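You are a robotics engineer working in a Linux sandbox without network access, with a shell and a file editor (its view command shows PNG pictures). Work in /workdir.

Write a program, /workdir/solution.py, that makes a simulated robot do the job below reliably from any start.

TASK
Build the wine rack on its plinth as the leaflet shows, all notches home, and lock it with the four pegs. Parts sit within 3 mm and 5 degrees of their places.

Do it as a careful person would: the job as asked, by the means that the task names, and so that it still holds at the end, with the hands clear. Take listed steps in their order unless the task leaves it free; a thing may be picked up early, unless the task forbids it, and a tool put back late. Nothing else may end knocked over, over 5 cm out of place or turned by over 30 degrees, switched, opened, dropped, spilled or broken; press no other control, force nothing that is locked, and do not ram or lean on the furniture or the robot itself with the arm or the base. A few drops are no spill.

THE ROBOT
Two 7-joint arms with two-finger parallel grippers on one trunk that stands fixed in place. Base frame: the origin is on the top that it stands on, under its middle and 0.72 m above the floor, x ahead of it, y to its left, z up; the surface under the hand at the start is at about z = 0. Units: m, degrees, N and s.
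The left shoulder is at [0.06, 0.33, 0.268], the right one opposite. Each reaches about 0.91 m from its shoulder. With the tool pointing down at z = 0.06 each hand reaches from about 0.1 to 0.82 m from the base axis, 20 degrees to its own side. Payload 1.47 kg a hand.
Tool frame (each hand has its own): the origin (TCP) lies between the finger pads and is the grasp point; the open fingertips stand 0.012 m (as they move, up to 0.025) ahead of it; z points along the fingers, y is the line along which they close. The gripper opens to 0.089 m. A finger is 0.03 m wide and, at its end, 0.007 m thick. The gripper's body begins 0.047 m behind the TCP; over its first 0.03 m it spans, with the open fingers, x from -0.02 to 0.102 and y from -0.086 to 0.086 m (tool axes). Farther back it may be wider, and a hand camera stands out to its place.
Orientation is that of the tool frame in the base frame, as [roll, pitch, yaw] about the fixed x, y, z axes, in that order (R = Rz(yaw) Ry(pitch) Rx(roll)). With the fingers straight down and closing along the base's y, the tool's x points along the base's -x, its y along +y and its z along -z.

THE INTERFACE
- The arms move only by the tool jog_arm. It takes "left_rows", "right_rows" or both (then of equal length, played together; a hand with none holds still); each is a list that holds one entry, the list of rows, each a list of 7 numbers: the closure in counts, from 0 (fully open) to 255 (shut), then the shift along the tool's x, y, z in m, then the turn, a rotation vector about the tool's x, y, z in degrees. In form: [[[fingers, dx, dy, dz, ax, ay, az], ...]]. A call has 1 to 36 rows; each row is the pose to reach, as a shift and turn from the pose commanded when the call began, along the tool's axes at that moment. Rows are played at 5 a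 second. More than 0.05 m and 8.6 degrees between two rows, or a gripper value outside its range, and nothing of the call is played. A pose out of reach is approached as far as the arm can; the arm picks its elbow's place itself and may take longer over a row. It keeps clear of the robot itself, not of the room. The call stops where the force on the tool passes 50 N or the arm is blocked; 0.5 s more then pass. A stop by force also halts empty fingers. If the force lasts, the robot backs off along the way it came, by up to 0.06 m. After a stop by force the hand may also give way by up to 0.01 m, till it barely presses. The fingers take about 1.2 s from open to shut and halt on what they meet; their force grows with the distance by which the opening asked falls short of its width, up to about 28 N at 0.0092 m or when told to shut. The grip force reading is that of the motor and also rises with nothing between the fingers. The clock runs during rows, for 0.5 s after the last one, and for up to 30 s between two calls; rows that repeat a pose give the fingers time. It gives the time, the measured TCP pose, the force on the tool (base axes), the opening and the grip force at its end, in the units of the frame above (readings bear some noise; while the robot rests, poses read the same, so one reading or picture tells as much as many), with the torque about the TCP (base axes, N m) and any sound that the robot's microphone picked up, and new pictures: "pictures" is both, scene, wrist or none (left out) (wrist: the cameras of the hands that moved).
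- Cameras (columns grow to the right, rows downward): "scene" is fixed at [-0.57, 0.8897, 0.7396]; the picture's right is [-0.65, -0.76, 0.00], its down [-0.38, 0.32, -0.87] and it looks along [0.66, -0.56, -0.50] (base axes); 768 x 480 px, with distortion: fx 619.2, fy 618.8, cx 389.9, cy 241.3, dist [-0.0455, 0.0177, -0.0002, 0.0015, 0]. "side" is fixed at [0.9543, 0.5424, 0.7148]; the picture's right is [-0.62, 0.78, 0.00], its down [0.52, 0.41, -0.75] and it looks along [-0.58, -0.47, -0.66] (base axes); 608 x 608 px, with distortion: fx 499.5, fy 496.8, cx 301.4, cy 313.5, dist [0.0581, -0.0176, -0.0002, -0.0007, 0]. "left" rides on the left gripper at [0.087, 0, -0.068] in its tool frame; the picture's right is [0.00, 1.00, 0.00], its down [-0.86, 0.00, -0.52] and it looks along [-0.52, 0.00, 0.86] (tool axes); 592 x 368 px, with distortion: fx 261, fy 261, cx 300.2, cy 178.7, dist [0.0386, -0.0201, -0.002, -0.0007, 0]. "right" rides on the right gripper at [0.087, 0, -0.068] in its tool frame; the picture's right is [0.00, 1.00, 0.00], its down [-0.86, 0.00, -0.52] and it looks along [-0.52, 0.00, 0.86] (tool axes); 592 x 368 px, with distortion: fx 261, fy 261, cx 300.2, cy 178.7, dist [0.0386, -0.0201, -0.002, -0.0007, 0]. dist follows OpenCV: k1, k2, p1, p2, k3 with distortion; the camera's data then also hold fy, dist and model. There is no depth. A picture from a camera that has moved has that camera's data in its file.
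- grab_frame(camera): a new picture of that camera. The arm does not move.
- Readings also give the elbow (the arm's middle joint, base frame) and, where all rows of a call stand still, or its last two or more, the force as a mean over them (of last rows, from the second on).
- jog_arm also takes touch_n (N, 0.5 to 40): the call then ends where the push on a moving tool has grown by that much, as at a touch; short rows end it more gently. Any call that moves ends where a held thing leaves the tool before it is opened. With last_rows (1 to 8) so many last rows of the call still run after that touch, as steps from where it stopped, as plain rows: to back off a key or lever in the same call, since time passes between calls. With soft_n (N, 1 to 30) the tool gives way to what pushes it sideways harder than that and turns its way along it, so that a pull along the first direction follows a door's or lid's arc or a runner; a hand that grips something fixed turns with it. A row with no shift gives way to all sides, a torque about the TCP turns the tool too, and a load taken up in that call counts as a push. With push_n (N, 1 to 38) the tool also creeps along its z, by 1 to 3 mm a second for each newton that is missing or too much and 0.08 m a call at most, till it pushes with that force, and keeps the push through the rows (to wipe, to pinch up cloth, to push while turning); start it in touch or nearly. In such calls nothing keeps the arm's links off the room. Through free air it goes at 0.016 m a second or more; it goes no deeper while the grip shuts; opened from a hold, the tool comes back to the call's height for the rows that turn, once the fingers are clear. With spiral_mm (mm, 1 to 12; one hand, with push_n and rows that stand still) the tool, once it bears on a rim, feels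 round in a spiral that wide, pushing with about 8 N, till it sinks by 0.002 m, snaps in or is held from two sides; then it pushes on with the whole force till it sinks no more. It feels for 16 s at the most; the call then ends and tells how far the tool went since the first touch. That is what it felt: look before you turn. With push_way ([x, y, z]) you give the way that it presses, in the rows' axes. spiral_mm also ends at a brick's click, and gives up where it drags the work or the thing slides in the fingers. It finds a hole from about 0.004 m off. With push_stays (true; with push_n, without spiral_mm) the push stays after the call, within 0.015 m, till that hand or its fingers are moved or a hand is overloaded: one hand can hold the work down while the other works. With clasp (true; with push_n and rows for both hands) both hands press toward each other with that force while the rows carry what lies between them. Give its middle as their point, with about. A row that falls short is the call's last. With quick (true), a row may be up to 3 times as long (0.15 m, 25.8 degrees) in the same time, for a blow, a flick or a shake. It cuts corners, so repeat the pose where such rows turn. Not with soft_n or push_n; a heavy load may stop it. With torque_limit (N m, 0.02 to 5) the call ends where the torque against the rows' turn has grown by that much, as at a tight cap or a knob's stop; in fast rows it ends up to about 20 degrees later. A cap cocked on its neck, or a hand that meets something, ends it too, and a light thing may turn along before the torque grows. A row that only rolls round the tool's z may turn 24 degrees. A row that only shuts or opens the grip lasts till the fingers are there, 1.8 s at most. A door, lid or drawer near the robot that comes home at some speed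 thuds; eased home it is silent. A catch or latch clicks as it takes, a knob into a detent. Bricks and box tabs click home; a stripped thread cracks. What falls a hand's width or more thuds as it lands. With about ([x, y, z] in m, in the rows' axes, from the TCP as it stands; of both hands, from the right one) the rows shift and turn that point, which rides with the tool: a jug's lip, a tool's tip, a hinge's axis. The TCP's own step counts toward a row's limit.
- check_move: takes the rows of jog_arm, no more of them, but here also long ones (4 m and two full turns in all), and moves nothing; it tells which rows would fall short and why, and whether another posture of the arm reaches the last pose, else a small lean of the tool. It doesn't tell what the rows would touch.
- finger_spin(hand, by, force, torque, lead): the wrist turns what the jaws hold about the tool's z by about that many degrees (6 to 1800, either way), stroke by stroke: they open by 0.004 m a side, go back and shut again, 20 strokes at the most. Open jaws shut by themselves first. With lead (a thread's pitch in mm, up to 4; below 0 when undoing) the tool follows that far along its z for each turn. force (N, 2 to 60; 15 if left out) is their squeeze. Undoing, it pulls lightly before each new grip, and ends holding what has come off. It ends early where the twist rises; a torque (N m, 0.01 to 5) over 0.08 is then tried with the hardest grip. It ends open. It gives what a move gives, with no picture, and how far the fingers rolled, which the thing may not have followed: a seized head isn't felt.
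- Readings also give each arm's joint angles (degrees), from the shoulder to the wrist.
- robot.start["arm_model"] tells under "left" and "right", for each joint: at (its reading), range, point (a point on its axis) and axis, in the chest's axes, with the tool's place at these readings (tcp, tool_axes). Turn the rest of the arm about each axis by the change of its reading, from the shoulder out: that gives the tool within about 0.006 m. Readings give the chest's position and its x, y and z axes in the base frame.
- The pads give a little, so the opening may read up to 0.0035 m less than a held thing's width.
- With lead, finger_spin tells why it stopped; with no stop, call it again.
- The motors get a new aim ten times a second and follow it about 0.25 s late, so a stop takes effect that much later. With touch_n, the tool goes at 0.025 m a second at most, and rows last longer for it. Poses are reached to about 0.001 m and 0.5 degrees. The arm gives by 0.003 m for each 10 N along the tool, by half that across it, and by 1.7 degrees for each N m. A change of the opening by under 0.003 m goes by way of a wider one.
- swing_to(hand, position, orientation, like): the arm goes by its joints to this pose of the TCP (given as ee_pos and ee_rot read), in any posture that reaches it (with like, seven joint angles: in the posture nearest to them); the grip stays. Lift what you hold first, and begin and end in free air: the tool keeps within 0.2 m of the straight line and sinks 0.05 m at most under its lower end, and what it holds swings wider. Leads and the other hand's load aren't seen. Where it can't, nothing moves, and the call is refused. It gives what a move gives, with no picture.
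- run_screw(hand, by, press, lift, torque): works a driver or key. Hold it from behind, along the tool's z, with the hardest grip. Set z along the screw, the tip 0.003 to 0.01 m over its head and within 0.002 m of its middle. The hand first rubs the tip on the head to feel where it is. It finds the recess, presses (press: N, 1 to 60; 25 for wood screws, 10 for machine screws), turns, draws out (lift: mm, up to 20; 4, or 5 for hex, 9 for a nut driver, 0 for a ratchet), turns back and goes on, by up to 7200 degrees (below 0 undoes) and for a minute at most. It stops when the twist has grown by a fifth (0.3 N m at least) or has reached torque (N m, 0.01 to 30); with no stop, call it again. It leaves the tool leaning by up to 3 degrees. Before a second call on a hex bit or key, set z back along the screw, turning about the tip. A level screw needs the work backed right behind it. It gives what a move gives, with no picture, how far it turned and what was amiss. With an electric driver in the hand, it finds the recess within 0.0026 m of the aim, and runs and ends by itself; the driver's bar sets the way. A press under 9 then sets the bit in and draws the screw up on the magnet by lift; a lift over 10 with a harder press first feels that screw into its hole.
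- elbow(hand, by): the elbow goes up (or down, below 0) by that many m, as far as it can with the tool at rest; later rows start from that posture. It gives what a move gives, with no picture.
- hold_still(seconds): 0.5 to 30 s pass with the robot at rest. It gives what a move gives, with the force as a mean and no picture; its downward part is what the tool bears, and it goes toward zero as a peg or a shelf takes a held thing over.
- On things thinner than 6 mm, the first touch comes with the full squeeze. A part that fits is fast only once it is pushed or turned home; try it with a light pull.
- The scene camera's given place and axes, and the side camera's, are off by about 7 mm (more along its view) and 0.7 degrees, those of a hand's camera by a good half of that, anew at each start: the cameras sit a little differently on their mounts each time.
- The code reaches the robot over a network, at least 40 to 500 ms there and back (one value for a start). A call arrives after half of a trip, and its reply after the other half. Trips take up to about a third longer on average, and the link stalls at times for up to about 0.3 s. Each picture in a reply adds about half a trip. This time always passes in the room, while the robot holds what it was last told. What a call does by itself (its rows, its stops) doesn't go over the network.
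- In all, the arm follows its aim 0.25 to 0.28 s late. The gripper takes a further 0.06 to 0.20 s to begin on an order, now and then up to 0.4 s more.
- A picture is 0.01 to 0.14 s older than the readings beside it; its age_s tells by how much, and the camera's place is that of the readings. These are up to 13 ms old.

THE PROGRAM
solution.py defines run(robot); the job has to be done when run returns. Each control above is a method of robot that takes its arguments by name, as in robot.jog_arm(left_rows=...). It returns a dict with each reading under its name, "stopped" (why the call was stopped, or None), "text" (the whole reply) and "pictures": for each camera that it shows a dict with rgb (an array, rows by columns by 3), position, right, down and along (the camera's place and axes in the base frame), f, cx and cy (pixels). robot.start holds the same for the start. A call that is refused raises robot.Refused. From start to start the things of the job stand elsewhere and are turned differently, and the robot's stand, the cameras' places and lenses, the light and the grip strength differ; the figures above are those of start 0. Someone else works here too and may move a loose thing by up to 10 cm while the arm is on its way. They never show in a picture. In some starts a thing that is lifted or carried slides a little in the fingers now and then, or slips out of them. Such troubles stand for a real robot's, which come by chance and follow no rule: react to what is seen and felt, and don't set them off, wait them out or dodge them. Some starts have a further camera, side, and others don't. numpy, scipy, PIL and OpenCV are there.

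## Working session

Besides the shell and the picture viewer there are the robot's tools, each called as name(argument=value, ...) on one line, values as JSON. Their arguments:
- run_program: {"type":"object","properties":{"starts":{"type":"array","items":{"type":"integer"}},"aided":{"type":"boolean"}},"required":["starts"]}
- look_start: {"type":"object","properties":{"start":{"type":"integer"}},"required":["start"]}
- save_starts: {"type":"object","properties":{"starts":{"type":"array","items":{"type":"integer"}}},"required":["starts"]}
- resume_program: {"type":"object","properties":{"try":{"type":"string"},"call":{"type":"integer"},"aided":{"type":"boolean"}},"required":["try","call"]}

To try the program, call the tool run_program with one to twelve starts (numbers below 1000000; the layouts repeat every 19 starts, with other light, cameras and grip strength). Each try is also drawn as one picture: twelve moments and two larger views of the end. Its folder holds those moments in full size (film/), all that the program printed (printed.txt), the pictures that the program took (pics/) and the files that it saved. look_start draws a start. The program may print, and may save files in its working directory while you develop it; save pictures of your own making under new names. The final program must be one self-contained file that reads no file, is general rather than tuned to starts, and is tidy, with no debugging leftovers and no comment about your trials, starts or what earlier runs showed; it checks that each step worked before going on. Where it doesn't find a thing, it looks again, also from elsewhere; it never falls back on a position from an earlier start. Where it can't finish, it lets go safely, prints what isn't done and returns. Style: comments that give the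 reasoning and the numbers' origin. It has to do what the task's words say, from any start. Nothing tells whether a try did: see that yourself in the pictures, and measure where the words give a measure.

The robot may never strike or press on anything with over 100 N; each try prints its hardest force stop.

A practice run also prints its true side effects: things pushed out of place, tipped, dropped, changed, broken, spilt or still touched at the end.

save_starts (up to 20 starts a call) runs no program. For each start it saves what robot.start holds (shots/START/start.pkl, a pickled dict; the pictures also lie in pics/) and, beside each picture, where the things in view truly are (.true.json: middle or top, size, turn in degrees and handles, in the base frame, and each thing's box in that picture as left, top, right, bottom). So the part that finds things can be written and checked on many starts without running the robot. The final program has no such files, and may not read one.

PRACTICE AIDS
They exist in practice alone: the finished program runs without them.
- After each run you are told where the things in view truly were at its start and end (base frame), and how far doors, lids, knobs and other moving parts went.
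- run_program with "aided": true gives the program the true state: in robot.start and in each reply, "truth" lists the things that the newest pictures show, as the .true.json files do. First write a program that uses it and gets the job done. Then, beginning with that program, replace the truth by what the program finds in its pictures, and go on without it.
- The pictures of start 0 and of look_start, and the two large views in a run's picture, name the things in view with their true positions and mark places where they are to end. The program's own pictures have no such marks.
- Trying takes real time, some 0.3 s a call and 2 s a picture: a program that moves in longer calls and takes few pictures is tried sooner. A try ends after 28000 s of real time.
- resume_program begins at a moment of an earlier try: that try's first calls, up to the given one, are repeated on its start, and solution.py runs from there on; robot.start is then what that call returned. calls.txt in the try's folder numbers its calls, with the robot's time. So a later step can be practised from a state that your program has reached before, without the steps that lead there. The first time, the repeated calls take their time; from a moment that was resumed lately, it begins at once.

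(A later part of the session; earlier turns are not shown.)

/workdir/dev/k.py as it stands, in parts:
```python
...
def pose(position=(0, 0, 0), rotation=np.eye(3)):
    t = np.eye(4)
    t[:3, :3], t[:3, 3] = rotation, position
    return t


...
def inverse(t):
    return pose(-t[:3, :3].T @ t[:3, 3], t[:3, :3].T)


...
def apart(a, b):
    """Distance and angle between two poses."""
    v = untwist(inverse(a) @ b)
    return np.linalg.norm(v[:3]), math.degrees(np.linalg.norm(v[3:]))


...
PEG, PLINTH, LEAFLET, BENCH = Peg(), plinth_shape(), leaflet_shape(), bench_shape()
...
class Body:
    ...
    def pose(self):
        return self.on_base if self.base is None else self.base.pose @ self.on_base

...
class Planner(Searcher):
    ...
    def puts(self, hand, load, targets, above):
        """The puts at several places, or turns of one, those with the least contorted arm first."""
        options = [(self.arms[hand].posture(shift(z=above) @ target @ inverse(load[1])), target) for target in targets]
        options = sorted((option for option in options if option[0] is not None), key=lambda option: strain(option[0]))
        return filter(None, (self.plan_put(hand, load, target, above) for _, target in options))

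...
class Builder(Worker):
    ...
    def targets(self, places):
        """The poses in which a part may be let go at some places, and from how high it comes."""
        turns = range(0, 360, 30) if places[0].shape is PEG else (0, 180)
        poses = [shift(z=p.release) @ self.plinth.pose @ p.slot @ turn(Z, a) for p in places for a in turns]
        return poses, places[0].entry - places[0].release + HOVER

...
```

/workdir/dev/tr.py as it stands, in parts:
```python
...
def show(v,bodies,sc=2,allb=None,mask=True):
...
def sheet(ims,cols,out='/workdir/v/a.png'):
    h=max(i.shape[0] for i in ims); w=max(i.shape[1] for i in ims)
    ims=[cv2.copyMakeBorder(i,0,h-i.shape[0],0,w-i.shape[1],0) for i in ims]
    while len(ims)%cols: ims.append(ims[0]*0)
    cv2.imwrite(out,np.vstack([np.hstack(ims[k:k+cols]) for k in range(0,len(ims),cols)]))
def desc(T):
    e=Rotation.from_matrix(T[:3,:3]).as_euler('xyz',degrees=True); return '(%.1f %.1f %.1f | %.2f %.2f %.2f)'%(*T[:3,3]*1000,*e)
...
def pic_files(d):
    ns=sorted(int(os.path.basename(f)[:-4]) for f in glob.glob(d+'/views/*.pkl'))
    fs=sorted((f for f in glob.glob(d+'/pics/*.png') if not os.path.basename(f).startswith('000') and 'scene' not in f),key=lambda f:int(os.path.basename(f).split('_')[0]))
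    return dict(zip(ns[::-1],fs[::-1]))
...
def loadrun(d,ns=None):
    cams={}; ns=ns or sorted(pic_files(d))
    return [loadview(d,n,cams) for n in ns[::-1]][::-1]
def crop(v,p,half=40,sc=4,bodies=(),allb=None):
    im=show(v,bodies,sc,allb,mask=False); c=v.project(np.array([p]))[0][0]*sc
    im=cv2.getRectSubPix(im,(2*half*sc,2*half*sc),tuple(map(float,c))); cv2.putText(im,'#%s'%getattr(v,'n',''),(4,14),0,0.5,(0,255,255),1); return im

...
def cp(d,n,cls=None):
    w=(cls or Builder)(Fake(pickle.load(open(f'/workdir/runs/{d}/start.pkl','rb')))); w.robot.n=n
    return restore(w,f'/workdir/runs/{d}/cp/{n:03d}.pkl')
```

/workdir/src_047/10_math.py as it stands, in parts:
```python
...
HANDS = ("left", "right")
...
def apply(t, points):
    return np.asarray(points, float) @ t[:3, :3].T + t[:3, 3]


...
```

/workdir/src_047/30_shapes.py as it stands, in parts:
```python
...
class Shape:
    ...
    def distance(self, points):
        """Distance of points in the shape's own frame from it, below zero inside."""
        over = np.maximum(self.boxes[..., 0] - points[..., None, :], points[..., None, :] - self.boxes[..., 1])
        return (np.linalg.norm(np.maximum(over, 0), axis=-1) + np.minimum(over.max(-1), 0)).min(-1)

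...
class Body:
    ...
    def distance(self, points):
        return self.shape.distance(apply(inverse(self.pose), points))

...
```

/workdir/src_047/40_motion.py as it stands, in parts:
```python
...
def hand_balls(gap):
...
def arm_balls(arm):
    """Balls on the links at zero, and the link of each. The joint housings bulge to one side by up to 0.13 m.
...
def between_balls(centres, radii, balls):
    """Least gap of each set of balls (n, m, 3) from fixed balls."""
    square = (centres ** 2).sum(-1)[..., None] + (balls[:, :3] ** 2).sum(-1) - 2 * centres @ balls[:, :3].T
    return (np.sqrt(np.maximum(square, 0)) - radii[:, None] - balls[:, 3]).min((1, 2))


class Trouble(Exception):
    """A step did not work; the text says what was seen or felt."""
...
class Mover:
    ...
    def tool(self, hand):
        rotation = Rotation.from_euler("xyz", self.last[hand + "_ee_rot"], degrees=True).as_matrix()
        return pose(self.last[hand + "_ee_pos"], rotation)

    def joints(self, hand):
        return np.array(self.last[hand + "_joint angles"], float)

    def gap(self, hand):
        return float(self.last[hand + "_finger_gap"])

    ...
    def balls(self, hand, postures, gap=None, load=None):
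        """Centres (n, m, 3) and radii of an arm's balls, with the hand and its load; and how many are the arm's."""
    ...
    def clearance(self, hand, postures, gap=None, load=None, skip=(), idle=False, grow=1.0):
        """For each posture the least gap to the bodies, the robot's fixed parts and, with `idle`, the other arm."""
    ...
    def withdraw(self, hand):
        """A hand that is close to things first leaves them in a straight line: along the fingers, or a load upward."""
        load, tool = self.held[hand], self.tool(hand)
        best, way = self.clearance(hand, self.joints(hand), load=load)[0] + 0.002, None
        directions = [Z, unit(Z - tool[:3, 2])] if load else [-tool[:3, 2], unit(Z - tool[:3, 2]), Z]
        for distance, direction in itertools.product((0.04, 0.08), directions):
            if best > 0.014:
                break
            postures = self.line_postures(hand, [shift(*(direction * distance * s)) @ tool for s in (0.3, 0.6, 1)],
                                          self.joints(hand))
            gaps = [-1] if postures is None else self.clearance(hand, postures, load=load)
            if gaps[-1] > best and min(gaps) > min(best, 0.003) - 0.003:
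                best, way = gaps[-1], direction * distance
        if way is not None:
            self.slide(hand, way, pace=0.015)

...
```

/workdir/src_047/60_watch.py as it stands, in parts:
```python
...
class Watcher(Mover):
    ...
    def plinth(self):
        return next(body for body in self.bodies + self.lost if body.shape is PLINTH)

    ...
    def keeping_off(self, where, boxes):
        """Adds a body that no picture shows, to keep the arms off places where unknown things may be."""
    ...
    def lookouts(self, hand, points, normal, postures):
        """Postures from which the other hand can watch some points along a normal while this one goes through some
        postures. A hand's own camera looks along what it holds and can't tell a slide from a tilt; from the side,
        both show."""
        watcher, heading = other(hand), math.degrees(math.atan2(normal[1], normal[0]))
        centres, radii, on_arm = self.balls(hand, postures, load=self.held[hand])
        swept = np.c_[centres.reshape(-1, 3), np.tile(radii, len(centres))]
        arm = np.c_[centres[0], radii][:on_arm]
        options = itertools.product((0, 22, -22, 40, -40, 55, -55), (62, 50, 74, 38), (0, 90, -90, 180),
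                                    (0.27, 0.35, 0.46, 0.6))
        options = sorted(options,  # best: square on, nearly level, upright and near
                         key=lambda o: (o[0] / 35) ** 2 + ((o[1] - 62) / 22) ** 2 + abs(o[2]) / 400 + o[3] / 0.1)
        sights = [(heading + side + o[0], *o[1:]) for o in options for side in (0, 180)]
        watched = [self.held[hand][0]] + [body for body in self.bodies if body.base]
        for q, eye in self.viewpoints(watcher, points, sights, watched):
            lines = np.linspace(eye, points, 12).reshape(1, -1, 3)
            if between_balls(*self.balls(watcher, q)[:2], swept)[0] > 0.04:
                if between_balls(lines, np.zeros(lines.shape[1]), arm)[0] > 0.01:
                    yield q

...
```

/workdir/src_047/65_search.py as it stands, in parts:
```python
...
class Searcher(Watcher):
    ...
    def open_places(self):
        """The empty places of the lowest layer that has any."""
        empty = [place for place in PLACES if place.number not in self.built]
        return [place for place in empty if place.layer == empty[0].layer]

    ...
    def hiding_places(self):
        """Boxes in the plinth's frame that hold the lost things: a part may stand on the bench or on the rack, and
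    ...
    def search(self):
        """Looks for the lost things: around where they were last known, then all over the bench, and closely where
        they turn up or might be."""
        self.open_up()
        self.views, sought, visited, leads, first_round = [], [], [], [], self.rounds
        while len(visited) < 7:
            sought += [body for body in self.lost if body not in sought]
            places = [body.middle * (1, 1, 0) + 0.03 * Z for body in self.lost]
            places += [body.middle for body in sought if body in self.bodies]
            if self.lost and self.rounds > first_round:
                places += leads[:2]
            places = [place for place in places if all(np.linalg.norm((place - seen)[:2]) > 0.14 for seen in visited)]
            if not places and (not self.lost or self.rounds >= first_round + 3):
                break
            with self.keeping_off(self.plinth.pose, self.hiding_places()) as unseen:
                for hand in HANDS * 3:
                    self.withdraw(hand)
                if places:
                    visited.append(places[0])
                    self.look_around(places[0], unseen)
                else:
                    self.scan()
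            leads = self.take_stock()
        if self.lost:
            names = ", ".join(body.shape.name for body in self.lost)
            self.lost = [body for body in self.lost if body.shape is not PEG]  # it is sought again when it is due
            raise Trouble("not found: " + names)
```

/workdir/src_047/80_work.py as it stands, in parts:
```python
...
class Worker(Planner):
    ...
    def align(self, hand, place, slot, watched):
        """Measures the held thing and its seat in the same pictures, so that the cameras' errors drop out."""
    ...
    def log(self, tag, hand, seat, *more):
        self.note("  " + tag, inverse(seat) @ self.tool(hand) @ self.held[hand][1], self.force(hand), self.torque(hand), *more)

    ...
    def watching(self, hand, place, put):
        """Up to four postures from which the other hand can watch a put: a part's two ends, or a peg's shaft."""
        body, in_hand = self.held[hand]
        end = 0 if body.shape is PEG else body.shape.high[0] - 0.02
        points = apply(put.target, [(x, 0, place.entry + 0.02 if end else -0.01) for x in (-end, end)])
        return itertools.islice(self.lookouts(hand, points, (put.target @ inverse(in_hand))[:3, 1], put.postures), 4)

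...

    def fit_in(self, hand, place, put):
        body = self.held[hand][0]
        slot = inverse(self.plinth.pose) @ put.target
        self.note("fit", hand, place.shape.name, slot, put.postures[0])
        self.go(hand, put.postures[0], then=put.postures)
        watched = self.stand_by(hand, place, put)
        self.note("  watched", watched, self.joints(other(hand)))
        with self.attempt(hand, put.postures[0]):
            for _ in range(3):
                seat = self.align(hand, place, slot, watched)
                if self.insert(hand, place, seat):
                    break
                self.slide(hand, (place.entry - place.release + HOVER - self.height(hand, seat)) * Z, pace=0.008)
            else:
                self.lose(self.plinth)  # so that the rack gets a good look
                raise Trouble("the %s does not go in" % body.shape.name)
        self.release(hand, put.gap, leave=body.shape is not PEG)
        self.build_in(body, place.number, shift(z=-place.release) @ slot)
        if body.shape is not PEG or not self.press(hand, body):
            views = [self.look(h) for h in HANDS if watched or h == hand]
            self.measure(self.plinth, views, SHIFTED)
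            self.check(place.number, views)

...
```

```bash
cd /workdir; cat src/[0-8]*.py > dev/k.py; cat > dev/p119.py <<'E'
from tr import *
d='/workdir/runs/047_start119'
vs=loadrun(d,[695,696,715,716,734,735])
ims=[]
for v in vs:
    pegs=[b for b in v.B if b.shape is PEG]; p=max(pegs,key=lambda b:b.pose[2,3])
    ims.append(crop(v,p.pose[:3,3],50,4))
sheet(ims[0::2]+ims[1::2],3)
E
cd dev; python3 p119.py; sed -n 235,331p ../src/40_motion.py
```

```text
                if all(free(i, j) for i, j in zip(path, path[1:])):
                    return [nodes[i] for i in path]
        return None

    def _detours(self, hand, start, goal):
        """Sets of postures over the way between two others: none, then raised ones, drawn-in ones and random ones.

        In this order a load stays as low as it can, and over the bench, which matters should it fall."""
        arm, way = self.arms[hand], np.linspace(start, goal, 4)
        yield []
        for rises in ((0.06, 0.12), (0.19, 0.28, 0.37)):
            raised = [arm.posture(shift(z=rise) @ tool, q) for q, tool in zip(way, arm.forward(way)) for rise in rises]
            yield np.array([q for q in raised if q is not None])
        bends = (-10, 90), (-25, 115), (-45, 135), (10, 60)
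        for scattered in (False, True, True):
            extra = [[q[0], lean, 0, bend, q[4] * (not scattered), 180 - lean - bend, q[6]]
                     for q in np.linspace(start, goal, 3) for lean, bend in bends]
            if scattered:
                extra = np.array(extra * 2) + self.random.normal(size=(24, 7)) * (25, 12, 0, 12, 10, 20, 50)
            extra = np.clip(extra, arm.limits[:, 0] + 8, arm.limits[:, 1] - 8)
            extra[:, 5] = np.clip(extra[:, 5], 30, 135)
            yield extra

    @staticmethod
    def _shortest(nodes, known):
        """The shortest chain from node 0 to node 1 over links that are not known to be blocked."""
        cost = np.linalg.norm((nodes[:, None] - nodes) * (1, 1, 1, 1, 0.5, 0.5, 0.3), axis=-1) + 15
        for (i, j), free in known.items():
            if not free:
                cost[i, j] = np.inf
        total, before = np.r_[0, np.full(len(nodes) - 1, np.inf)], np.zeros(len(nodes), int)
        for _ in range(5):
            reach = total[:, None] + cost
            better = reach.min(0) < total
            total[better], before[better] = reach.min(0)[better], reach.argmin(0)[better]
        if not np.isfinite(total[1]):
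            return None
        path = [1]
        while path[-1]:
            path.append(before[path[-1]])
        return path[::-1]

    def retire(self, hand, balls):
        """Takes an arm to a drawn-in or raised posture that is well clear of some balls, on its own side if it can."""
        self.withdraw(hand)
        now, load = self.joints(hand), self.held[hand]
        # With the upper arm upright, the first and third joint would share an axis and the robot could trade them.
        bends = [(-40, 125), (-20, 110), (-55, 120), (12, 110), (-25, 75), (12, 70)]
        bends += [(-30, 50), (12, 45)] * (load is None)
        rests = np.array([(q1, lean, 0, bend, 0, min(180 - lean - bend, 130), np.clip(now[6], -100, 100))
                          for q1 in range(-110, 71, 20) for lean, bend in bends], float)
        rests = rests[self.clearance(hand, rests, load=load, idle=True) > 0.025]
        centres, radii, _ = self.balls(hand, rests, load=load)
        shoulder = (self.arm_balls[hand][1] < 2).sum()  # this can only turn, so it is judged apart from the rest
        room = np.minimum(between_balls(centres[:, :shoulder], radii[:shoulder], balls), 0.05)
        room += np.minimum(between_balls(centres[:, shoulder:], radii[shoulder:], balls), 0.16)
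        rests = rests[np.argsort(abs(rests - now).sum(1) / 4000 + np.maximum(rests[:, 0], 0) / 2000 - room)]
        for rest in rests[np.sort(np.unique(rests[:, 0], return_index=True)[1])][:6]:  # the best for each heading
            way = self.route(hand, now, rest, load, idle=True)
            if way is not None:
                return self.follow(hand, way)
        return None

    def clear_way(self, hand, goal, then, sight):
        """A route to a posture, with the other arm taken off it, off the postures `then` and off the balls `sight`."""
        load, idle = self.held[hand], other(hand)
        way = self.route(hand, self.joints(hand), goal, load)
        if way is None:
            return None
        postures = np.vstack([goal, *then] + [self.steps(a, b)[::2] for a, b in zip(way, way[1:])])
        centres, radii, _ = self.balls(hand, postures, load=load)
        big = radii > 0.006
        swept = np.c_[centres[:, big].reshape(-1, 3), np.tile(radii[big], len(centres))]
        swept = swept[np.unique(np.round(swept / 0.025), axis=0, return_index=True)[1]]  # one ball to a 25 mm cell
        swept = np.vstack([swept, *sight])
        if between_balls(*self.balls(idle, self.joints(idle), load=self.held[idle])[:2], swept)[0] < 0.06:
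            self.retire(idle, swept)
        room = between_balls(centres, radii, self.balls_now(idle))
        if room[:len(then) + 1].min() < 0.012:
            return None
        return way if room.min() > 0.03 else self.route(hand, self.joints(hand), goal, load, idle=True)

    def go(self, hand, goal, then=(), sight=(), yields=True):
        """Takes an arm to a posture. If the other arm `yields`, it makes way for that and the postures in `then`."""
        self.withdraw(hand)
        if yields:
            way = self.clear_way(hand, goal, then, sight)
            if way is None:  # this arm may be what hems the other in, or be in a corner itself
                self.retire(hand, self.balls_now(other(hand)))
                way = self.clear_way(hand, goal, then, sight)
        else:
            way = self.route(hand, self.joints(hand), goal, self.held[hand], idle=True)
        if way is None:
            self.shunned.append((hand, goal))
            raise Blocked("no free way for the %s arm" % hand)
        self.follow(hand, way)
```

View /workdir/v/a.png

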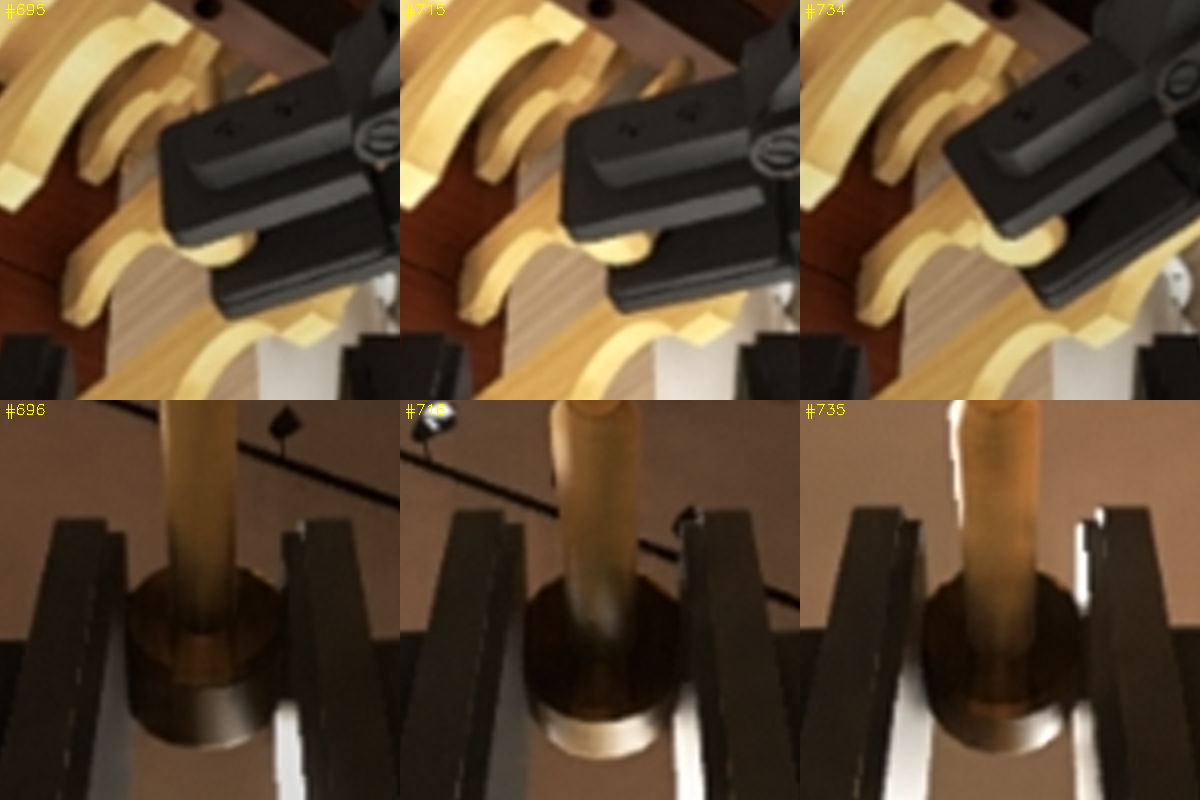

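```bash
cd /workdir; cat > dev/pegstat.py <<'E'
import glob,re,sys
for d in sorted(glob.glob('/workdir/runs/%s_start*'%sys.argv[1])):
    L=open(d+'/log.txt').read().split('\n')
    for i,l in enumerate(L):
        if re.search(r' fit \w+ peg',l):
            blk=[]
            for m in L[i+1:]:
                if '== check' in m: break
                if ' hop ' not in m: blk.append(m)
            ms=[re.sub(r'.*measure peg ','',m) for m in blk if 'measure peg' in m][:3]
            w=[m for m in blk if 'watched' in m]
            f=lambda m:'%s/%s/%s %5.1f'%(*m.split()[:3],max(map(lambda x:abs(float(x)),m.split('|')[1].strip(' )').split()[:2])))
            print(d[-3:],l.split()[1],'W' if w and 'True' in w[0] else '-',' | '.join(map(f,ms)),'  sinks',sum(' sink ' in m for m in blk))
E
python3 dev/pegstat.py 047; grep -n "HOVER =" src/*; grep -n "def firm" -A14 src/70_plan.py; grep -n "def still_held" -A16 src/80_work.py; grep -n "def attempt" -B1 -A12 src/*.py; grep -n "def balls" -A22 src/40_motion.py
```

```text
108 #530 W 0.805/22/0.715   0.5 | 0.710/54/0.623   0.2 | 0.713/54/0.618   0.0   sinks 1
108 #559 W 0.628/24/0.557   0.6 | 0.663/52/0.603   0.6 | 0.685/52/0.600   0.2   sinks 1
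108 #590 W 0.736/21/0.576   0.2 | 0.700/48/0.639   0.2 | 0.701/48/0.628   0.1   sinks 1
108 #622 W 0.740/27/0.625   3.0 | 0.709/60/0.550   1.8 | 0.670/63/0.488   1.1   sinks 1
110 #540 W 0.822/17/0.618   1.0 | 0.730/54/0.627   0.9 | 0.734/54/0.646   1.0   sinks 1
110 #569 W 0.677/26/0.634   0.3 | 0.665/60/0.597   0.3 | 0.674/60/0.603   0.1   sinks 1
110 #600 W 0.605/33/0.414   1.8 | 0.679/72/0.597   0.8 | 0.689/72/0.592   0.2   sinks 1
110 #639 W 0.686/34/0.380   1.1 | 0.669/66/0.585   1.9 | 0.656/71/0.545   1.4   sinks 1
114 #524 W 0.618/16/0.593   0.2 | 0.714/48/0.690   6.6 | 0.707/48/0.682   0.7   sinks 1
114 #556 W 0.826/16/0.575   0.2 | 0.735/46/0.657   0.4 | 0.726/46/0.670   0.0   sinks 1
114 #596 W 0.790/17/0.615   1.2 | 0.675/57/0.652   0.7 | 0.669/58/0.646   0.1   sinks 1
114 #628 W 0.814/17/0.606   0.2 | 0.690/45/0.629   0.6 | 0.678/46/0.633   0.5   sinks 1
117 #474 W 0.777/16/0.610   2.7 | 0.732/50/0.664   4.6 | 0.723/51/0.644   0.4   sinks 1
117 #502 W 0.763/24/0.533   2.5 | 0.670/61/0.619   0.7 | 0.651/62/0.529   0.2   sinks 1
117 #533 W 0.833/13/0.655   0.7 | 0.719/41/0.670   2.4 | 0.716/41/0.671   0.1   sinks 1
117 #565 W 0.688/27/0.653   1.9 | 0.660/37/0.503   2.4 | 0.620/37/0.431   0.3   sinks 1
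119 #528 W 0.607/25/0.501   0.9 | 0.591/61/0.547   0.8 | 0.591/61/0.559   0.1   sinks 1
119 #559 W 0.692/25/0.592   2.2 | 0.684/63/0.554   0.6 | 0.695/63/0.597   0.1   sinks 1
119 #630 W 0.000/0/0.500   0.0 | 0.688/36/0.552   3.4 | 0.694/38/0.566   2.3   sinks 1
119 #688 W 0.298/8/0.282   1.0 | 0.640/43/0.370   5.9 | 0.610/44/0.303   0.5   sinks 21
119 #795 W 0.820/17/0.614   0.1 | 0.706/49/0.658   1.4 | 0.690/48/0.633   2.0   sinks 1
121 #472 W 0.792/17/0.701   1.7 | 0.735/46/0.655   2.6 | 0.738/47/0.650   0.1   sinks 1
121 #501 W 0.731/12/0.642   0.6 | 0.608/51/0.549   3.1 | 0.578/51/0.547   0.8   sinks 1
121 #529 W 0.639/26/0.598   1.5 | 0.567/54/0.551   1.9 | 0.536/53/0.528   0.5   sinks 1
121 #557 W 0.626/34/0.512   3.3 | 0.678/72/0.597   0.1 | 0.687/72/0.627   0.3   sinks 1
122 #504 W 0.814/20/0.720   0.1 | 0.668/50/0.608   0.6 | 0.666/50/0.590   0.2   sinks 1
122 #537 W 0.742/16/0.595   1.1 | 0.660/46/0.641   4.2 | 0.654/47/0.607   1.0   sinks 1
122 #566 W 0.699/23/0.508   0.0 | 0.732/51/0.576   0.4 | 0.695/53/0.522   0.6   sinks 1
122 #598 W 0.614/35/0.493   1.6 | 0.659/74/0.603   0.2 | 0.664/76/0.604   0.6   sinks 1
125 #481 W 0.769/16/0.613   0.5 | 0.736/46/0.694   0.2 | 0.723/47/0.677   0.9   sinks 1
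125 #512 W 0.697/14/0.650   0.1 | 0.685/43/0.634   2.3 | 0.689/45/0.623   0.2   sinks 1
125 #545 W 0.587/31/0.526   4.7 | 0.666/65/0.614   2.7 | 0.624/70/0.569   0.9   sinks 1
125 #580 W 0.770/32/0.608   3.8 | 0.719/71/0.649   0.3 | 0.718/71/0.646   0.1   sinks 1
126 #549 W 0.812/20/0.720   0.2 | 0.752/56/0.689   2.0 | 0.747/54/0.704   0.2   sinks 1
126 #580 W 0.845/17/0.616   0.0 | 0.727/54/0.594   0.7 | 0.716/55/0.580   0.3   sinks 1
126 #616 -    sinks 0
126 #649 W 0.818/18/0.616   0.6 | 0.711/47/0.656   0.9 | 0.724/47/0.638   1.7   sinks 1
126 #681 W 0.608/23/0.586   1.0 | 0.621/62/0.505   0.5 | 0.616/62/0.488   0.1   sinks 1
127 #518 W 0.841/23/0.749   0.1 | 0.731/55/0.590   1.0 | 0.732/55/0.595   0.2   sinks 1
127 #546 W 0.726/21/0.654   0.1 | 0.720/48/0.677   0.7 | 0.731/49/0.689   0.2   sinks 1
127 #579 W 0.824/17/0.608   0.3 | 0.717/44/0.686   1.4 | 0.725/45/0.659   0.4   sinks 1
127 #611 W 0.566/27/0.549   3.4 | 0.636/51/0.620   0.8 | 0.644/52/0.607   0.2   sinks 1
129 #482 W 0.834/17/0.615   1.2 | 0.741/51/0.668   3.8 | 0.747/51/0.671   0.2   sinks 1
129 #510 W 0.841/15/0.675   0.2 | 0.731/45/0.693   0.5 | 0.721/45/0.678   0.1   sinks 1
129 #546 W 0.776/30/0.639   4.8 | 0.722/71/0.684   0.1 | 0.698/72/0.670   0.1   sinks 1
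129 #585 W 0.636/30/0.382   0.8 | 0.686/69/0.623   0.4 | 0.668/70/0.609   0.1   sinks 1
130 #563 W 0.799/19/0.533   0.3 | 0.709/54/0.590   2.0 | 0.716/54/0.558   0.2   sinks 3
130 #599 W 0.743/17/0.612   0.1 | 0.635/46/0.614   0.2 | 0.624/44/0.575   0.1   sinks 1
130 #630 W 0.677/29/0.596   0.6 | 0.673/55/0.649   0.1 | 0.673/55/0.651   0.1   sinks 1
130 #663 W 0.750/16/0.604   0.3 | 0.683/51/0.637   2.4 | 0.679/50/0.637   0.5   sinks 1
src/70_plan.py:186:HOVER = 0.028  # over the first touch: the room kept on the way, and a little more
157:def firm(shape, hold):
158-    """Whether a hold (the tool's pose in the thing's frame) will do for building in, and not just for carrying."""
159-    if shape is PEG:
160-        return abs(hold[2, 1]) < sind(8) and head_beside_pads(hold) < 0.003
161-    # From farther out, the arm's half degree moves a rail's far notch by over 2 mm. A lug bears only the lightest part.
162-    return from_above(shape, hold) and abs(hold[0, 3]) < 0.11 and (shape is RUNNER or abs(hold[1, 1]) > 0.7)
163-
164-
165-def from_above(shape, hold):
166-    """Whether the hand is over a thing when that is put down as it should rest."""
167-    return (laid(shape, stance(shape), inverse(hold)) @ hold)[2, 2] < -0.55
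168-
169-
170-def tumbled(body):
171-    """Whether a part does something other than stand on the table or in a holder."""
32:    def still_held(self, hand):
33-        """Whether a hand's own camera shows a part that hangs by a lug held as before. It notes the new hold."""
34-        body, in_hand = self.held[hand]
35-        view = self.look(hand)
36-        self.measure(body, [view], about(BY_LUG, in_hand), 12, self.sagged(hand))
37-        self.held[hand] = body, inverse(view.tool) @ body.pose
38-        return apart(in_hand, self.held[hand][1])[1] < 8
39-
40-    def grasp(self, hand, body, grip, weights):
41-        """Comes in on a thing in stages, looking at it before each, and shuts the fingers on it."""
42-        self.views, giver = [], other(hand)
43-        for distances, options in (((0.05,), {"pace": 0.015}), ((0.018, 0), {"pace": 0.005, "touch_n": 5})):
44-            self.look(hand)
45-            if self.measure(body, self.views, weights, 9, self.sagged(giver)) is False:
46-                raise Trouble("the %s is not where it was" % body)
47-            if self.held[giver]:
48-                self.held[giver] = body, inverse(self.tool(giver)) @ body.pose
src/40_motion.py-137-    @contextlib.contextmanager
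src/40_motion.py:138:    def attempt(self, hand, posture):
src/40_motion.py-139-        """Sees to it that a posture which leads to trouble is not planned for again."""
src/40_motion.py-140-        try:
src/40_motion.py-141-            yield
src/40_motion.py-142-        except Trouble:
src/40_motion.py-143-            self.shunned.append((hand, posture))
src/40_motion.py-144-            raise
src/40_motion.py-145-
src/40_motion.py-146-    # ---- clearance
src/40_motion.py-147-
src/40_motion.py-148-    def balls(self, hand, postures, gap=None, load=None):
src/40_motion.py-149-        """Centres (n, m, 3) and radii of an arm's balls, with the hand and its load; and how many are the arm's."""
src/40_motion.py-150-        links = self.arms[hand].links(postures)
148:    def balls(self, hand, postures, gap=None, load=None):
149-        """Centres (n, m, 3) and radii of an arm's balls, with the hand and its load; and how many are the arm's."""
150-        links = self.arms[hand].links(postures)
151-        on_arm, link = self.arm_balls[hand]
152-        on_tool = hand_balls(self.gap(hand) if gap is None else gap)
153-        if load is not None:
154-            carried = load[0].shape.balls
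155-            on_tool = np.vstack([on_tool, np.c_[apply(load[1], carried[:, :3]), carried[:, 3]]])
156-        tools = links[:, 6] @ self.arms[hand].tool
157-        centres = [np.einsum("nmij,mj->nmi", links[:, link, :3, :3], on_arm[:, :3]) + links[..., :3, 3][:, link],
158-                   apply_all(tools, on_tool[:, :3])]
159-        return np.concatenate(centres, 1), np.r_[on_arm[:, 3], on_tool[:, 3]], len(on_arm)
160-
161:    def balls_now(self, hand):
162-        centres, radii, _ = self.balls(hand, self.joints(hand), load=self.held[hand])
163-        return np.c_[centres[0], radii]
164-
165-    def gaps(self, centres, radii, skip=()):
166-        """The least gap of each set of balls (n, m, 3) from the bodies that are in neither hand; 40 mm at most."""
167-        least = np.full(len(centres), 0.04)
168-        low, high = centres.min((0, 1)), centres.max((0, 1))
169-        middle, span = (low + high) / 2, np.linalg.norm(high - low) / 2 + radii.max() + 0.04
170-        for body in self.bodies:
171-            if body in skip or any(h and body is h[0] for h in self.held.values()):
172-                continue
173-            where, shape = body.pose, body.shape
174-            local = (middle - where[:3, 3]) @ where[:3, :3]
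175-            if np.maximum(shape.low - local, local - shape.high).max() < span:
176-                local = (centres - where[:3, 3]) @ where[:3, :3]
177-                which, ball = np.nonzero(np.maximum(shape.low - local, local - shape.high).max(-1) < radii + 0.04)
178-                np.minimum.at(least, which, shape.distance(local[which, ball]) - radii[ball])
179-        return least
180-
181-    def clearance(self, hand, postures, gap=None, load=None, skip=(), idle=False, grow=1.0):
182-        """For each posture the least gap to the bodies, the robot's fixed parts and, with `idle`, the other arm."""
183-        centres, radii, on_arm = self.balls(hand, postures, gap, load)
```

```bash
cd /workdir/dev; cat > p119b.py <<'E'
from tr import *
import time
for n in (752,757):
    w=cp('047_start119',n)
    with w.keeping_off(w.plinth.pose,w.hiding_places()) as u:
        for h in HANDS:
            print(n,h,desc(w.tool(h)),w.gap(h),w.clearance(h,w.joints(h),load=w.held[h]),w.clearance(h,w.joints(h),load=w.held[h],skip=[u]))
            c,r,_=w.balls(h,w.joints(h),load=w.held[h]); g=u.distance(c[0])-r; i=np.argsort(g)[:3]; print('   ',i,g[i].round(3),c[0][i].round(3).tolist(),len(w.arm_balls[h][1]))
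    print(w.hiding_places(), len(w.shunned), w.rounds)
E
python3 p119b.py; awk '{n=substr($2,2)+0; if (n>=757 && n<=774) print}' ../runs/047_start119/log.txt | cut -c1-200; sed -n 181,234p ../src/40_motion.py
```

```text
752 left (412.4 -29.8 358.1 | -1.40 61.80 57.80) 0.0171 [-0.10804907] [0.00498356]
    [ 24  25 115] [-0.108 -0.068 -0.055] [[0.398, -0.056, 0.238], [0.38, -0.085, 0.256], [0.334, -0.121, 0.294]] 24
752 right (463.2 -61.7 473.8 | 180.00 17.10 -52.40) 0.0298 [0.04] [0.04]
    [1 0 3] [0.103 0.103 0.111] [[0.033, -0.266, 0.268], [0.062, -0.335, 0.268], [0.044, -0.259, 0.332]] 24
[(-2, 2, -2, 2, -1, np.float64(0.112)), (np.float64(-0.278), np.float64(0.278), np.float64(-0.20400000000000001), np.float64(0.20400000000000001), 0, np.float64(0.3298305892116203))] 1 1
757 left (395.2 -59.0 498.5 | -1.30 61.90 57.80) 0.0171 [0.02536213] [0.04]
    [24  0  2] [0.025 0.039 0.041] [[0.381, -0.085, 0.378], [0.065, 0.331, 0.268], [0.066, 0.29, 0.319]] 24
757 right (463.6 -61.8 473.4 | 180.00 17.10 -52.40) 0.0885 [0.04] [0.04]
    [1 0 3] [0.103 0.103 0.111] [[0.033, -0.265, 0.268], [0.062, -0.335, 0.268], [0.044, -0.258, 0.332]] 24
[(-2, 2, -2, 2, -1, np.float64(0.112)), (np.float64(-0.278), np.float64(0.278), np.float64(-0.20400000000000001), np.float64(0.20400000000000001), 0, np.float64(0.3298305892116203))] 104 4
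1184.8 #757 again plinth 0.000 0 0.500 (362.7 138.9 -0.7 | 0.23 0.10 -90.76)
1184.8 #757 again plinth 0.000 0 0.500 (362.7 138.9 -0.7 | 0.23 0.10 -90.76)
1184.8 #757 again plinth 0.000 0 0.500 (362.7 138.9 -0.7 | 0.23 0.10 -90.76)
1184.8 #757 again plinth 0.000 0 0.500 (362.7 138.9 -0.7 | 0.23 0.10 -90.76)
1184.8 #757 == checkpoint 17 cpu 770
1216.1 #758    hop right [ 23.  12.   2.  62.  17. 109.  82.] [24.  4.  1. 58. 11. 80. 59.] [-1.  0.  1. -1. -0.  1.  0.]
1218.2 #759    hop right [24.  4.  1. 58. 11. 80. 59.] [25. -5.  0. 53.  5. 51. 36.] [-3.  0.  3.  0.  0. -0. -0.]
1219.9 #760    hop right [25. -5.  0. 53.  5. 51. 36.] [  7. -17.   0.  52.   3.  91.  59.] [-1. -0.  0.  0.  1. -0. -0.]
1221.5 #761    hop right [  7. -17.   0.  52.   3.  91.  59.] [-10. -30.   0.  50.   0. 130.  82.] [-0. -1. -0.  1.  1. -1. -0.]
1223.4 #762    hop left [ 82.  38. -12.  77. -98. 134. -81.] [ 36.   7.  -6.  76. -49. 132. -81.] [-0. -0.  0.  0.  0. -0. -0.]
1225.1 #763    hop left [ 36.   7.  -6.  76. -49. 132. -81.] [-10. -25.   0.  75.   0. 130. -81.] [ 1.  0. -0. -0. -0.  0.  0.]
1226.8 #764    hop right [-10. -31.  -0.  51.   1. 129.  82.] [ -5. -27.  -0.  69.  15. 117.  36.] [ 1.  0. -0. -0. -0.  0.  1.]
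1228.4 #765    hop right [ -5. -27.  -0.  69.  15. 117.  36.] [ -0. -23.  -0.  87.  30. 106.  -9.] [ 1.  0. -1.  0. -0. -0.  0.]
1231.0 #766    hop right [ -0. -23.  -0.  87.  30. 106.  -9.] [  10.  -15.    0.  123.   60.   82. -101.] [ 2.  0. -2.  0. -0. -0.  0.]
1233.9 #768    hop left [ -9. -25.  -0.  75.  -0. 130. -81.] [  2.   9.   0.  72.  24. 115. -18.] [-4.  0.  5. -0. -1.  0.  0.]
1237.1 #770    hop left [ -2.   9.   5.  72.  23. 115. -18.] [ -5. -66.  -0. 137.  21.  86.  52.] [-0.  0. -0. -0.  0.  0. -0.]
1239.0 #772    hop left [ -5. -66.  -0. 137.  21.  86.  51.] [ 33. -63.  -0. 135.  -1.  87.   1.] [-0. -0. -0.  0.  0. -0. -0.]
1240.8 #773    hop left [ 33. -63.  -0. 135.  -1.  87.   1.] [ 72. -61.   0. 134. -23.  87. -49.] [ 1. -0. -0. -0. -1.  0.  1.]
1240.8 #774 again plinth 0.609 181 0.595 (362.4 138.4 -0.7 | 0.22 0.09 -90.33)
1240.8 #774   review plinth at (0.362, 0.138, 0.010) 0.625 181 0.599 (0.0 -0.0 -0.0 | -0.01 -0.01 -0.00)
1240.8 #774   rack 12 0.652 180 0.590 -0.170
1240.8 #774   rack 13 0.743 266 0.631 0.388
1240.8 #774   rack 14 0.514 26 0.414 1.117
1240.8 #774   rack 15 0.657 37 0.633 0.242
1240.8 #774   rack 16 0.791 47 0.744 1.337
1240.8 #774 == checkpoint 17 cpu 831
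1240.8 #774 set down left peg (375.6 -291.0 12.0 | -0.00 82.50 -30.00)
    def clearance(self, hand, postures, gap=None, load=None, skip=(), idle=False, grow=1.0):
        """For each posture the least gap to the bodies, the robot's fixed parts and, with `idle`, the other arm."""
        centres, radii, on_arm = self.balls(hand, postures, gap, load)
        link = self.arm_balls[hand][1]
        least = self.gaps(centres, radii * grow, (*skip, load and load[0]))
        if load:  # it gets 15 mm more room underneath, since it may slide down in the fingers
            carried = slice(-len(load[0].shape.balls), None)
            below = self.gaps(centres[:, carried] - 0.025 * Z, radii[carried], (*skip, load[0]))
            least = np.minimum(least, below + 0.01)
        outer = np.r_[link >= 2, np.ones(len(radii) - on_arm, bool)]
        least = np.minimum(least, between_balls(centres[:, outer], radii[outer] * grow, self.fixed[hand]))
        for own in np.flatnonzero(link <= 1):  # the hand and its load against the arm's own shoulder and upper arm
            gaps = np.linalg.norm(centres[:, on_arm:] - centres[:, own, None], axis=-1) - radii[on_arm:] - radii[own]
            least = np.minimum(least, gaps.min(1))
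        if idle:  # 8 mm more, since the robot refuses a way that its own check finds too near
            least = np.minimum(least, between_balls(centres, radii, self.balls_now(other(hand))) - 0.008)
        return least

    # ---- ways by the joints

    @staticmethod
    def steps(a, b):
        """Postures from a to b, about 20 mm apart at the hand."""
        count = int(abs(b - a) @ (0.6, 0.6, 0.5, 0.5, 0.3, 0.3, 0.2) / 1.5) + 2
        return np.linspace(a, b, count)

    def route(self, hand, start, goal, load=None, idle=False):
        """Postures by which to get from one to another with straight joint moves, or None.

        The direct way is tried first, then ever wider detours."""
        gaps = functools.partial(self.clearance, hand, load=load, idle=idle)
        ends = gaps(np.array([start, goal]))
        if ends[1] < 0:
            return None
        nodes, known = [start, goal], {}
        floors = [min(self.ROOM, end - 0.002) for end in ends]  # a tight end may be left, but not made tighter

        def free(i, j):
            if (i, j) not in known:
                way = self.steps(nodes[i], nodes[j])
                fading = 1 - np.minimum(np.arange(len(way)) / 5, 1)  # the full room is due 0.1 m from either end
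                need = self.ROOM - np.maximum((self.ROOM - floors[i]) * fading, (self.ROOM - floors[j]) * fading[::-1])
                quarters = [k for k in (2, 0, 1, 3) if k < len(way)]
                known[i, j] = known[j, i] = all((gaps(way[k::4]) >= need[k::4]).all() for k in quarters)
            return known[i, j]

        for extra in self._detours(hand, start, goal):
            if len(extra):
                nodes += list(extra[gaps(extra) >= self.ROOM])
                floors += [self.ROOM] * (len(nodes) - len(floors))
            for _ in range(40):
                path = self._shortest(np.array(nodes), known)
                if path is None:
                    break
```

```bash
cd /workdir; python3 - <<'E'
import re
def sub(f,a,b):
    s=open(f).read(); assert s.count(a)==1,(f,a,s.count(a)); open(f,'w').write(s.replace(a,b))
sub('src/40_motion.py','best, way = self.clearance(hand, self.joints(hand), load=load)[0] + 0.002, None','best, way = self.clearance(hand, self.joints(hand), load=load, idle=True)[0] + 0.002, None')
sub('src/40_motion.py','gaps = [-1] if postures is None else self.clearance(hand, postures, load=load)','gaps = [-1] if postures is None else self.clearance(hand, postures, load=load, idle=True)')
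sub('src/65_search.py','for hand in HANDS * 3:','for hand in HANDS * 5:  # by turns, since one may be over the other')
sub('src/60_watch.py','''        options = itertools.product((0, 22, -22, 40, -40, 55, -55), (62, 50, 74, 38), (0, 90, -90, 180),
                                    (0.27, 0.35, 0.46, 0.6))
''','''        tilts = (62, 50, 74) + (38,) * (self.held[hand][0].shape is not PEG)  # from so high, the fingers hide a peg
        options = itertools.product((0, 22, -22, 40, -40, 55, -55), tilts, (0, 90, -90, 180), (0.27, 0.35, 0.46, 0.6))
''')
sub('src/80_work.py','''    def fit_in(self, hand, place, put):
        body = self.held[hand][0]
''','''    def fit_in(self, hand, place, put):
        body, in_hand = self.held[hand]
''')
sub('src/80_work.py','''                seat = self.align(hand, place, slot, watched)
''','''                seat = self.align(hand, place, slot, watched)
                if apart(in_hand, self.held[hand][1])[1] > 12:  # leaning that much more, the hand may meet the rack
                    raise Trouble("the %s has swung in the fingers" % body.shape.name)
''')
E
cat src/[0-8]*.py > dev/k.py; cd dev; cat > p119c.py <<'E'
from tr import *
import time
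w=cp('047_start119',757); print('hands apart',w.clearance('left',w.joints('left'),load=w.held['left'],idle=True)+0.008)
for n in (630,688,795):
    w=cp('047_start119',n); hand=[h for h in HANDS if w.held[h]][0]
    (body,in_hand),places=w.held[hand],w.open_places(); t=time.time()
    for put in itertools.islice(w.puts(hand,w.held[hand],*w.targets(places)),10):
        pl=min(places,key=lambda p: apart(w.plinth.pose@p.slot,put.target)[0])
        print(n,hand,pl.number,desc(inverse(w.plinth.pose)@put.target),[q.round(0).tolist() for q in w.watching(hand,pl,put)][:1],round(time.time()-t,1))
E
python3 p119c.py
```

```text
hands apart [-0.00308307]
630 right 16 (148.0 -65.0 311.0 | -0.00 0.00 -60.00) [[-15.0, -36.0, -0.0, 125.0, 52.0, 103.0, -25.0]] 0.9
630 right 16 (148.0 -65.0 311.0 | 0.00 0.00 -30.00) [[-11.0, 51.0, -0.0, 39.0, 68.0, 136.0, -23.0]] 1.5
630 right 16 (148.0 -65.0 311.0 | 0.00 0.00 150.00) [[-8.0, -26.0, -0.0, 134.0, 58.0, 100.0, -37.0]] 1.6
630 right 17 (148.0 65.0 311.0 | -0.00 0.00 -60.00) [[-5.0, 13.0, -0.0, 76.0, 51.0, 109.0, -30.0]] 1.9
630 right 17 (148.0 65.0 311.0 | 0.00 0.00 150.00) [[-4.0, 39.0, -0.0, 73.0, 65.0, 124.0, -123.0]] 1.9
630 right 17 (148.0 65.0 311.0 | 0.00 0.00 120.00) [[3.0, 43.0, 0.0, 49.0, 56.0, 125.0, -33.0]] 2.0
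630 right 16 (148.0 -65.0 311.0 | 0.00 0.00 120.00) [[11.0, 51.0, 0.0, 53.0, 60.0, 140.0, -122.0]] 2.0
630 right 17 (148.0 65.0 311.0 | -0.00 0.00 90.00) [[92.0, -6.0, 0.0, 116.0, -59.0, 97.0, -165.0]] 2.1
688 left 17 (148.0 65.0 311.0 | 0.00 0.00 150.00) [[5.0, 5.0, 0.0, 68.0, 30.0, 111.0, 86.0]] 0.7
795 left 17 (148.0 65.1 311.0 | -0.00 0.00 -60.00) [[-8.0, 29.0, -0.0, 89.0, 64.0, 119.0, -127.0]] 0.1
795 left 17 (148.0 65.1 311.0 | 0.00 0.00 150.00) [[-21.0, -15.0, -0.0, 120.0, 60.0, 98.0, -32.0]] 0.6
795 left 17 (148.0 65.1 311.0 | 0.00 0.00 -30.00) [[92.0, -19.0, 0.0, 129.0, -63.0, 89.0, 33.0]] 0.7
```

```bash
cd /workdir; awk '{n=substr($2,2)+0; if (n>=630 && n<=655) print}' runs/047_start119/log.txt | grep -v " hop " | cut -c1-200; cd dev; cat > p119.py <<'E'
from tr import *
d='/workdir/runs/047_start119'
ns=[n for n in sorted(pic_files(d)) if 630<n<650][:2]
vs=loadrun(d,ns)
ims=[]
for v in vs:
    pegs=[b for b in v.B if b.shape is PEG]; p=max(pegs,key=lambda b:b.pose[2,3])
    ims+=[show(v,[],1),crop(v,p.pose[:3,3],46,4)]
sheet(ims,2)
E
python3 p119.py
```

```text
 962.6 #630   lift None 0.018 [-0.2 -1.  -0.6] 0.009
 962.6 #630 == checkpoint 16 cpu 76
 962.6 #630 fit right peg (148.0 -65.0 311.0 | -0.00 0.00 -60.00) [ 80.2951  27.6087   0.      77.5421 -47.2219 135.2292 -47.7701]
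 984.6 #641   watched True [-16.2 -36.7   0.8 125.3  53.1 103.3 -25.3]
 984.6 #643   measure plinth 0.685 795 0.599 (1.0 -0.7 0.5 | 0.01 -0.14 -0.43)
 984.6 #643   measure peg 0.000 0 0.500 (0.0 0.0 0.0 | 0.00 0.00 0.00)
 984.6 #643   measure peg 0.688 36 0.552 (0.2 0.2 -1.1 | -3.40 0.31 -0.13)
 984.6 #643   measure peg 0.694 38 0.566 (0.1 0.6 0.3 | 2.33 -0.28 -0.01)
 984.6 #643   in hand (2.4 0.0 24.4 | 106.09 -6.77 -91.47) (3.0 -0.2 25.4 | 105.01 -6.65 -91.40)
 984.6 #643   measure top bar 0.677 100 0.536 (0.4 0.1 0.2 | 0.08 -0.06 -0.03)
 988.0 #646   creep (-0.1 -0.2 25.6 | 0.01 -0.19 0.15) [ 0.1  0.8 -0.1] [-0.01  0.01  0.05]
 991.8 #647   sink (0.2 -0.6 -4.4 | 0.02 -0.14 0.24) [-0.2 -1.2  4.1] [-0.06  0.    0.04] False
1000.0 #651   press (0.2 0.1 0.0 | -0.04 -0.10 0.27) -0.000 [0.1 0.1 1.6]
1002.5 #653 == checkpoint 17 cpu 79
1002.5 #653 take left peg at (0.015, 0.442, 0.007) 25.682 (-4.3 -24.7 3.6 | -61.62 -31.94 -49.24) 0.034 (24.5 433.6 9.4 | -77.68 0.33 -133.79)
```

View /workdir/v/a.png

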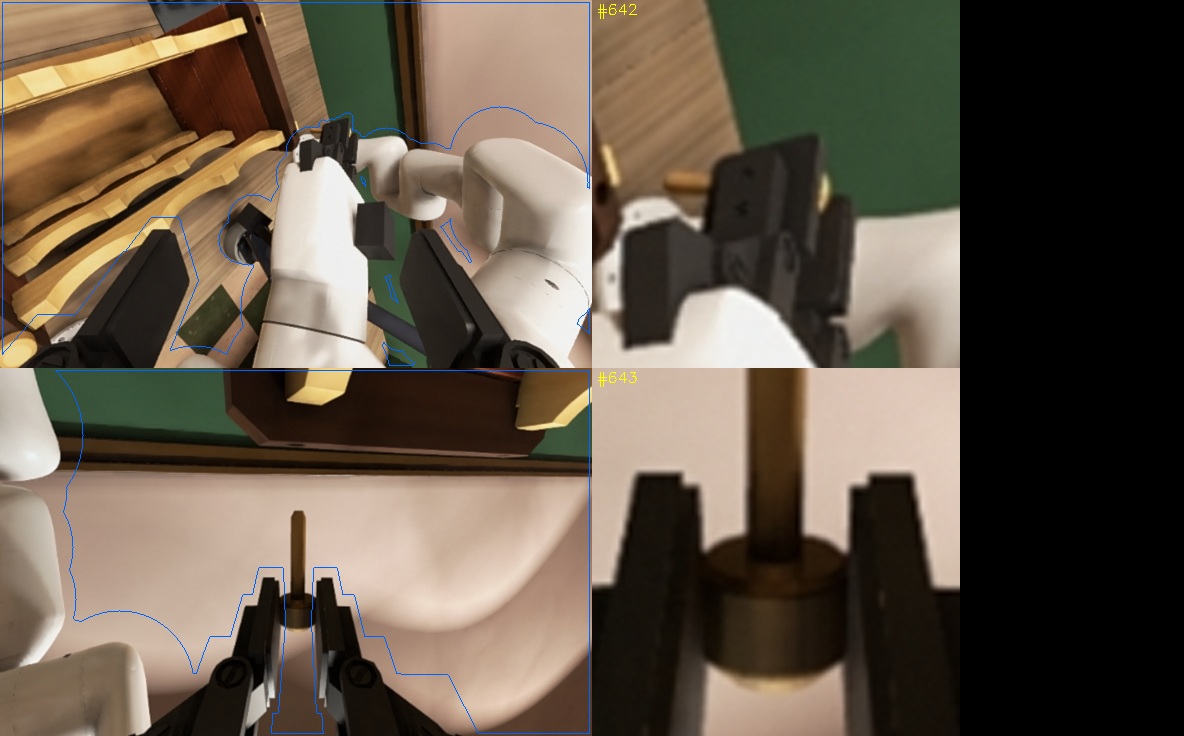

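```bash
cd /workdir/dev; cat > pegsight.py <<'E'
from tr import *
import re
for d in sorted(glob.glob('/workdir/runs/047_start*')):
    L=open(d+'/log.txt').read().split('\n')
    for i,l in enumerate(L):
        if re.search(r' fit \w+ peg',l):
            blk=[]
            for m in L[i+1:]:
                if '== check' in m: break
                blk.append(m)
            ms=[m for m in blk if 'measure peg' in m]
            if not ms: continue
            n=int(ms[0].split()[1][1:]); a,b=loadrun(d,[n-1,n])
            p=max([x for x in b.B if x.shape is PEG],key=lambda x:x.pose[2,3])
            hb=hand_balls(0.018); hb=np.c_[apply(b.tool,hb[:,:3]),hb[:,3]]
            g=[between_balls(np.linspace(a.eye,apply(p.pose,-z*Z),60)[None],np.zeros(60),hb)[0]*1000 for z in (0.02,0.025,0.03,0.04)]
            print(d[-3:],n,ms[0].split()[5],np.round(g,1))
E
python3 pegsight.py | sort -k3 -n | head -30
```

```text
119 643 0 [-1.6  2.2  1.3  0.7]
119 696 8 [-1.3 -0.4 -0.2  5.1]
121 508 12 [ 0.8  4.3  7.8 16.4]
117 543 13 [ 2.   5.6  9.  16. ]
125 523 14 [ 2.2  5.4  9.  16.1]
129 523 15 [ 1.6  4.9  8.3 15.3]
114 531 16 [ 1.3  4.7  8.  14.8]
114 569 16 [ 5.1  9.1 13.1 21.2]
117 480 16 [ 6.3 10.3 14.4 22.6]
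122 545 16 [ 6.  10.2 14.1 22.2]
125 491 16 [ 5.1  9.2 13.2 21.4]
130 671 16 [ 4.3  8.3 12.1 20.2]
110 548 17 [ 5.2  9.2 13.1 21.3]
114 608 17 [ 4.9  8.8 12.8 20.9]
114 636 17 [ 4.5  8.6 12.4 20.5]
119 802 17 [ 5.2  9.2 13.2 21.4]
121 480 17 [ 4.6  8.7 13.  21.3]
126 591 17 [ 4.3  8.4 12.4 20.7]
127 587 17 [ 5.7 10.  14.2 22.5]
129 490 17 [ 5.4  9.6 13.4 21.6]
130 607 17 [ 4.5  8.7 12.6 20.8]
126 659 18 [ 5.4  9.5 13.4 21.6]
130 571 19 [ 8.5 13.  17.7 26.8]
122 514 20 [ 9.6 14.1 18.6 27.7]
126 557 20 [ 9.7 14.2 18.8 27.9]
108 598 21 [ 5.1  9.5 13.6 22. ]
127 556 21 [ 9.3 13.9 18.5 27.5]
108 538 22 [13.7 17.8 22.  30.2]
122 575 23 [ 4.9  9.1 13.2 21.4]
126 690 23 [10.4 14.6 18.9 26.8]
```

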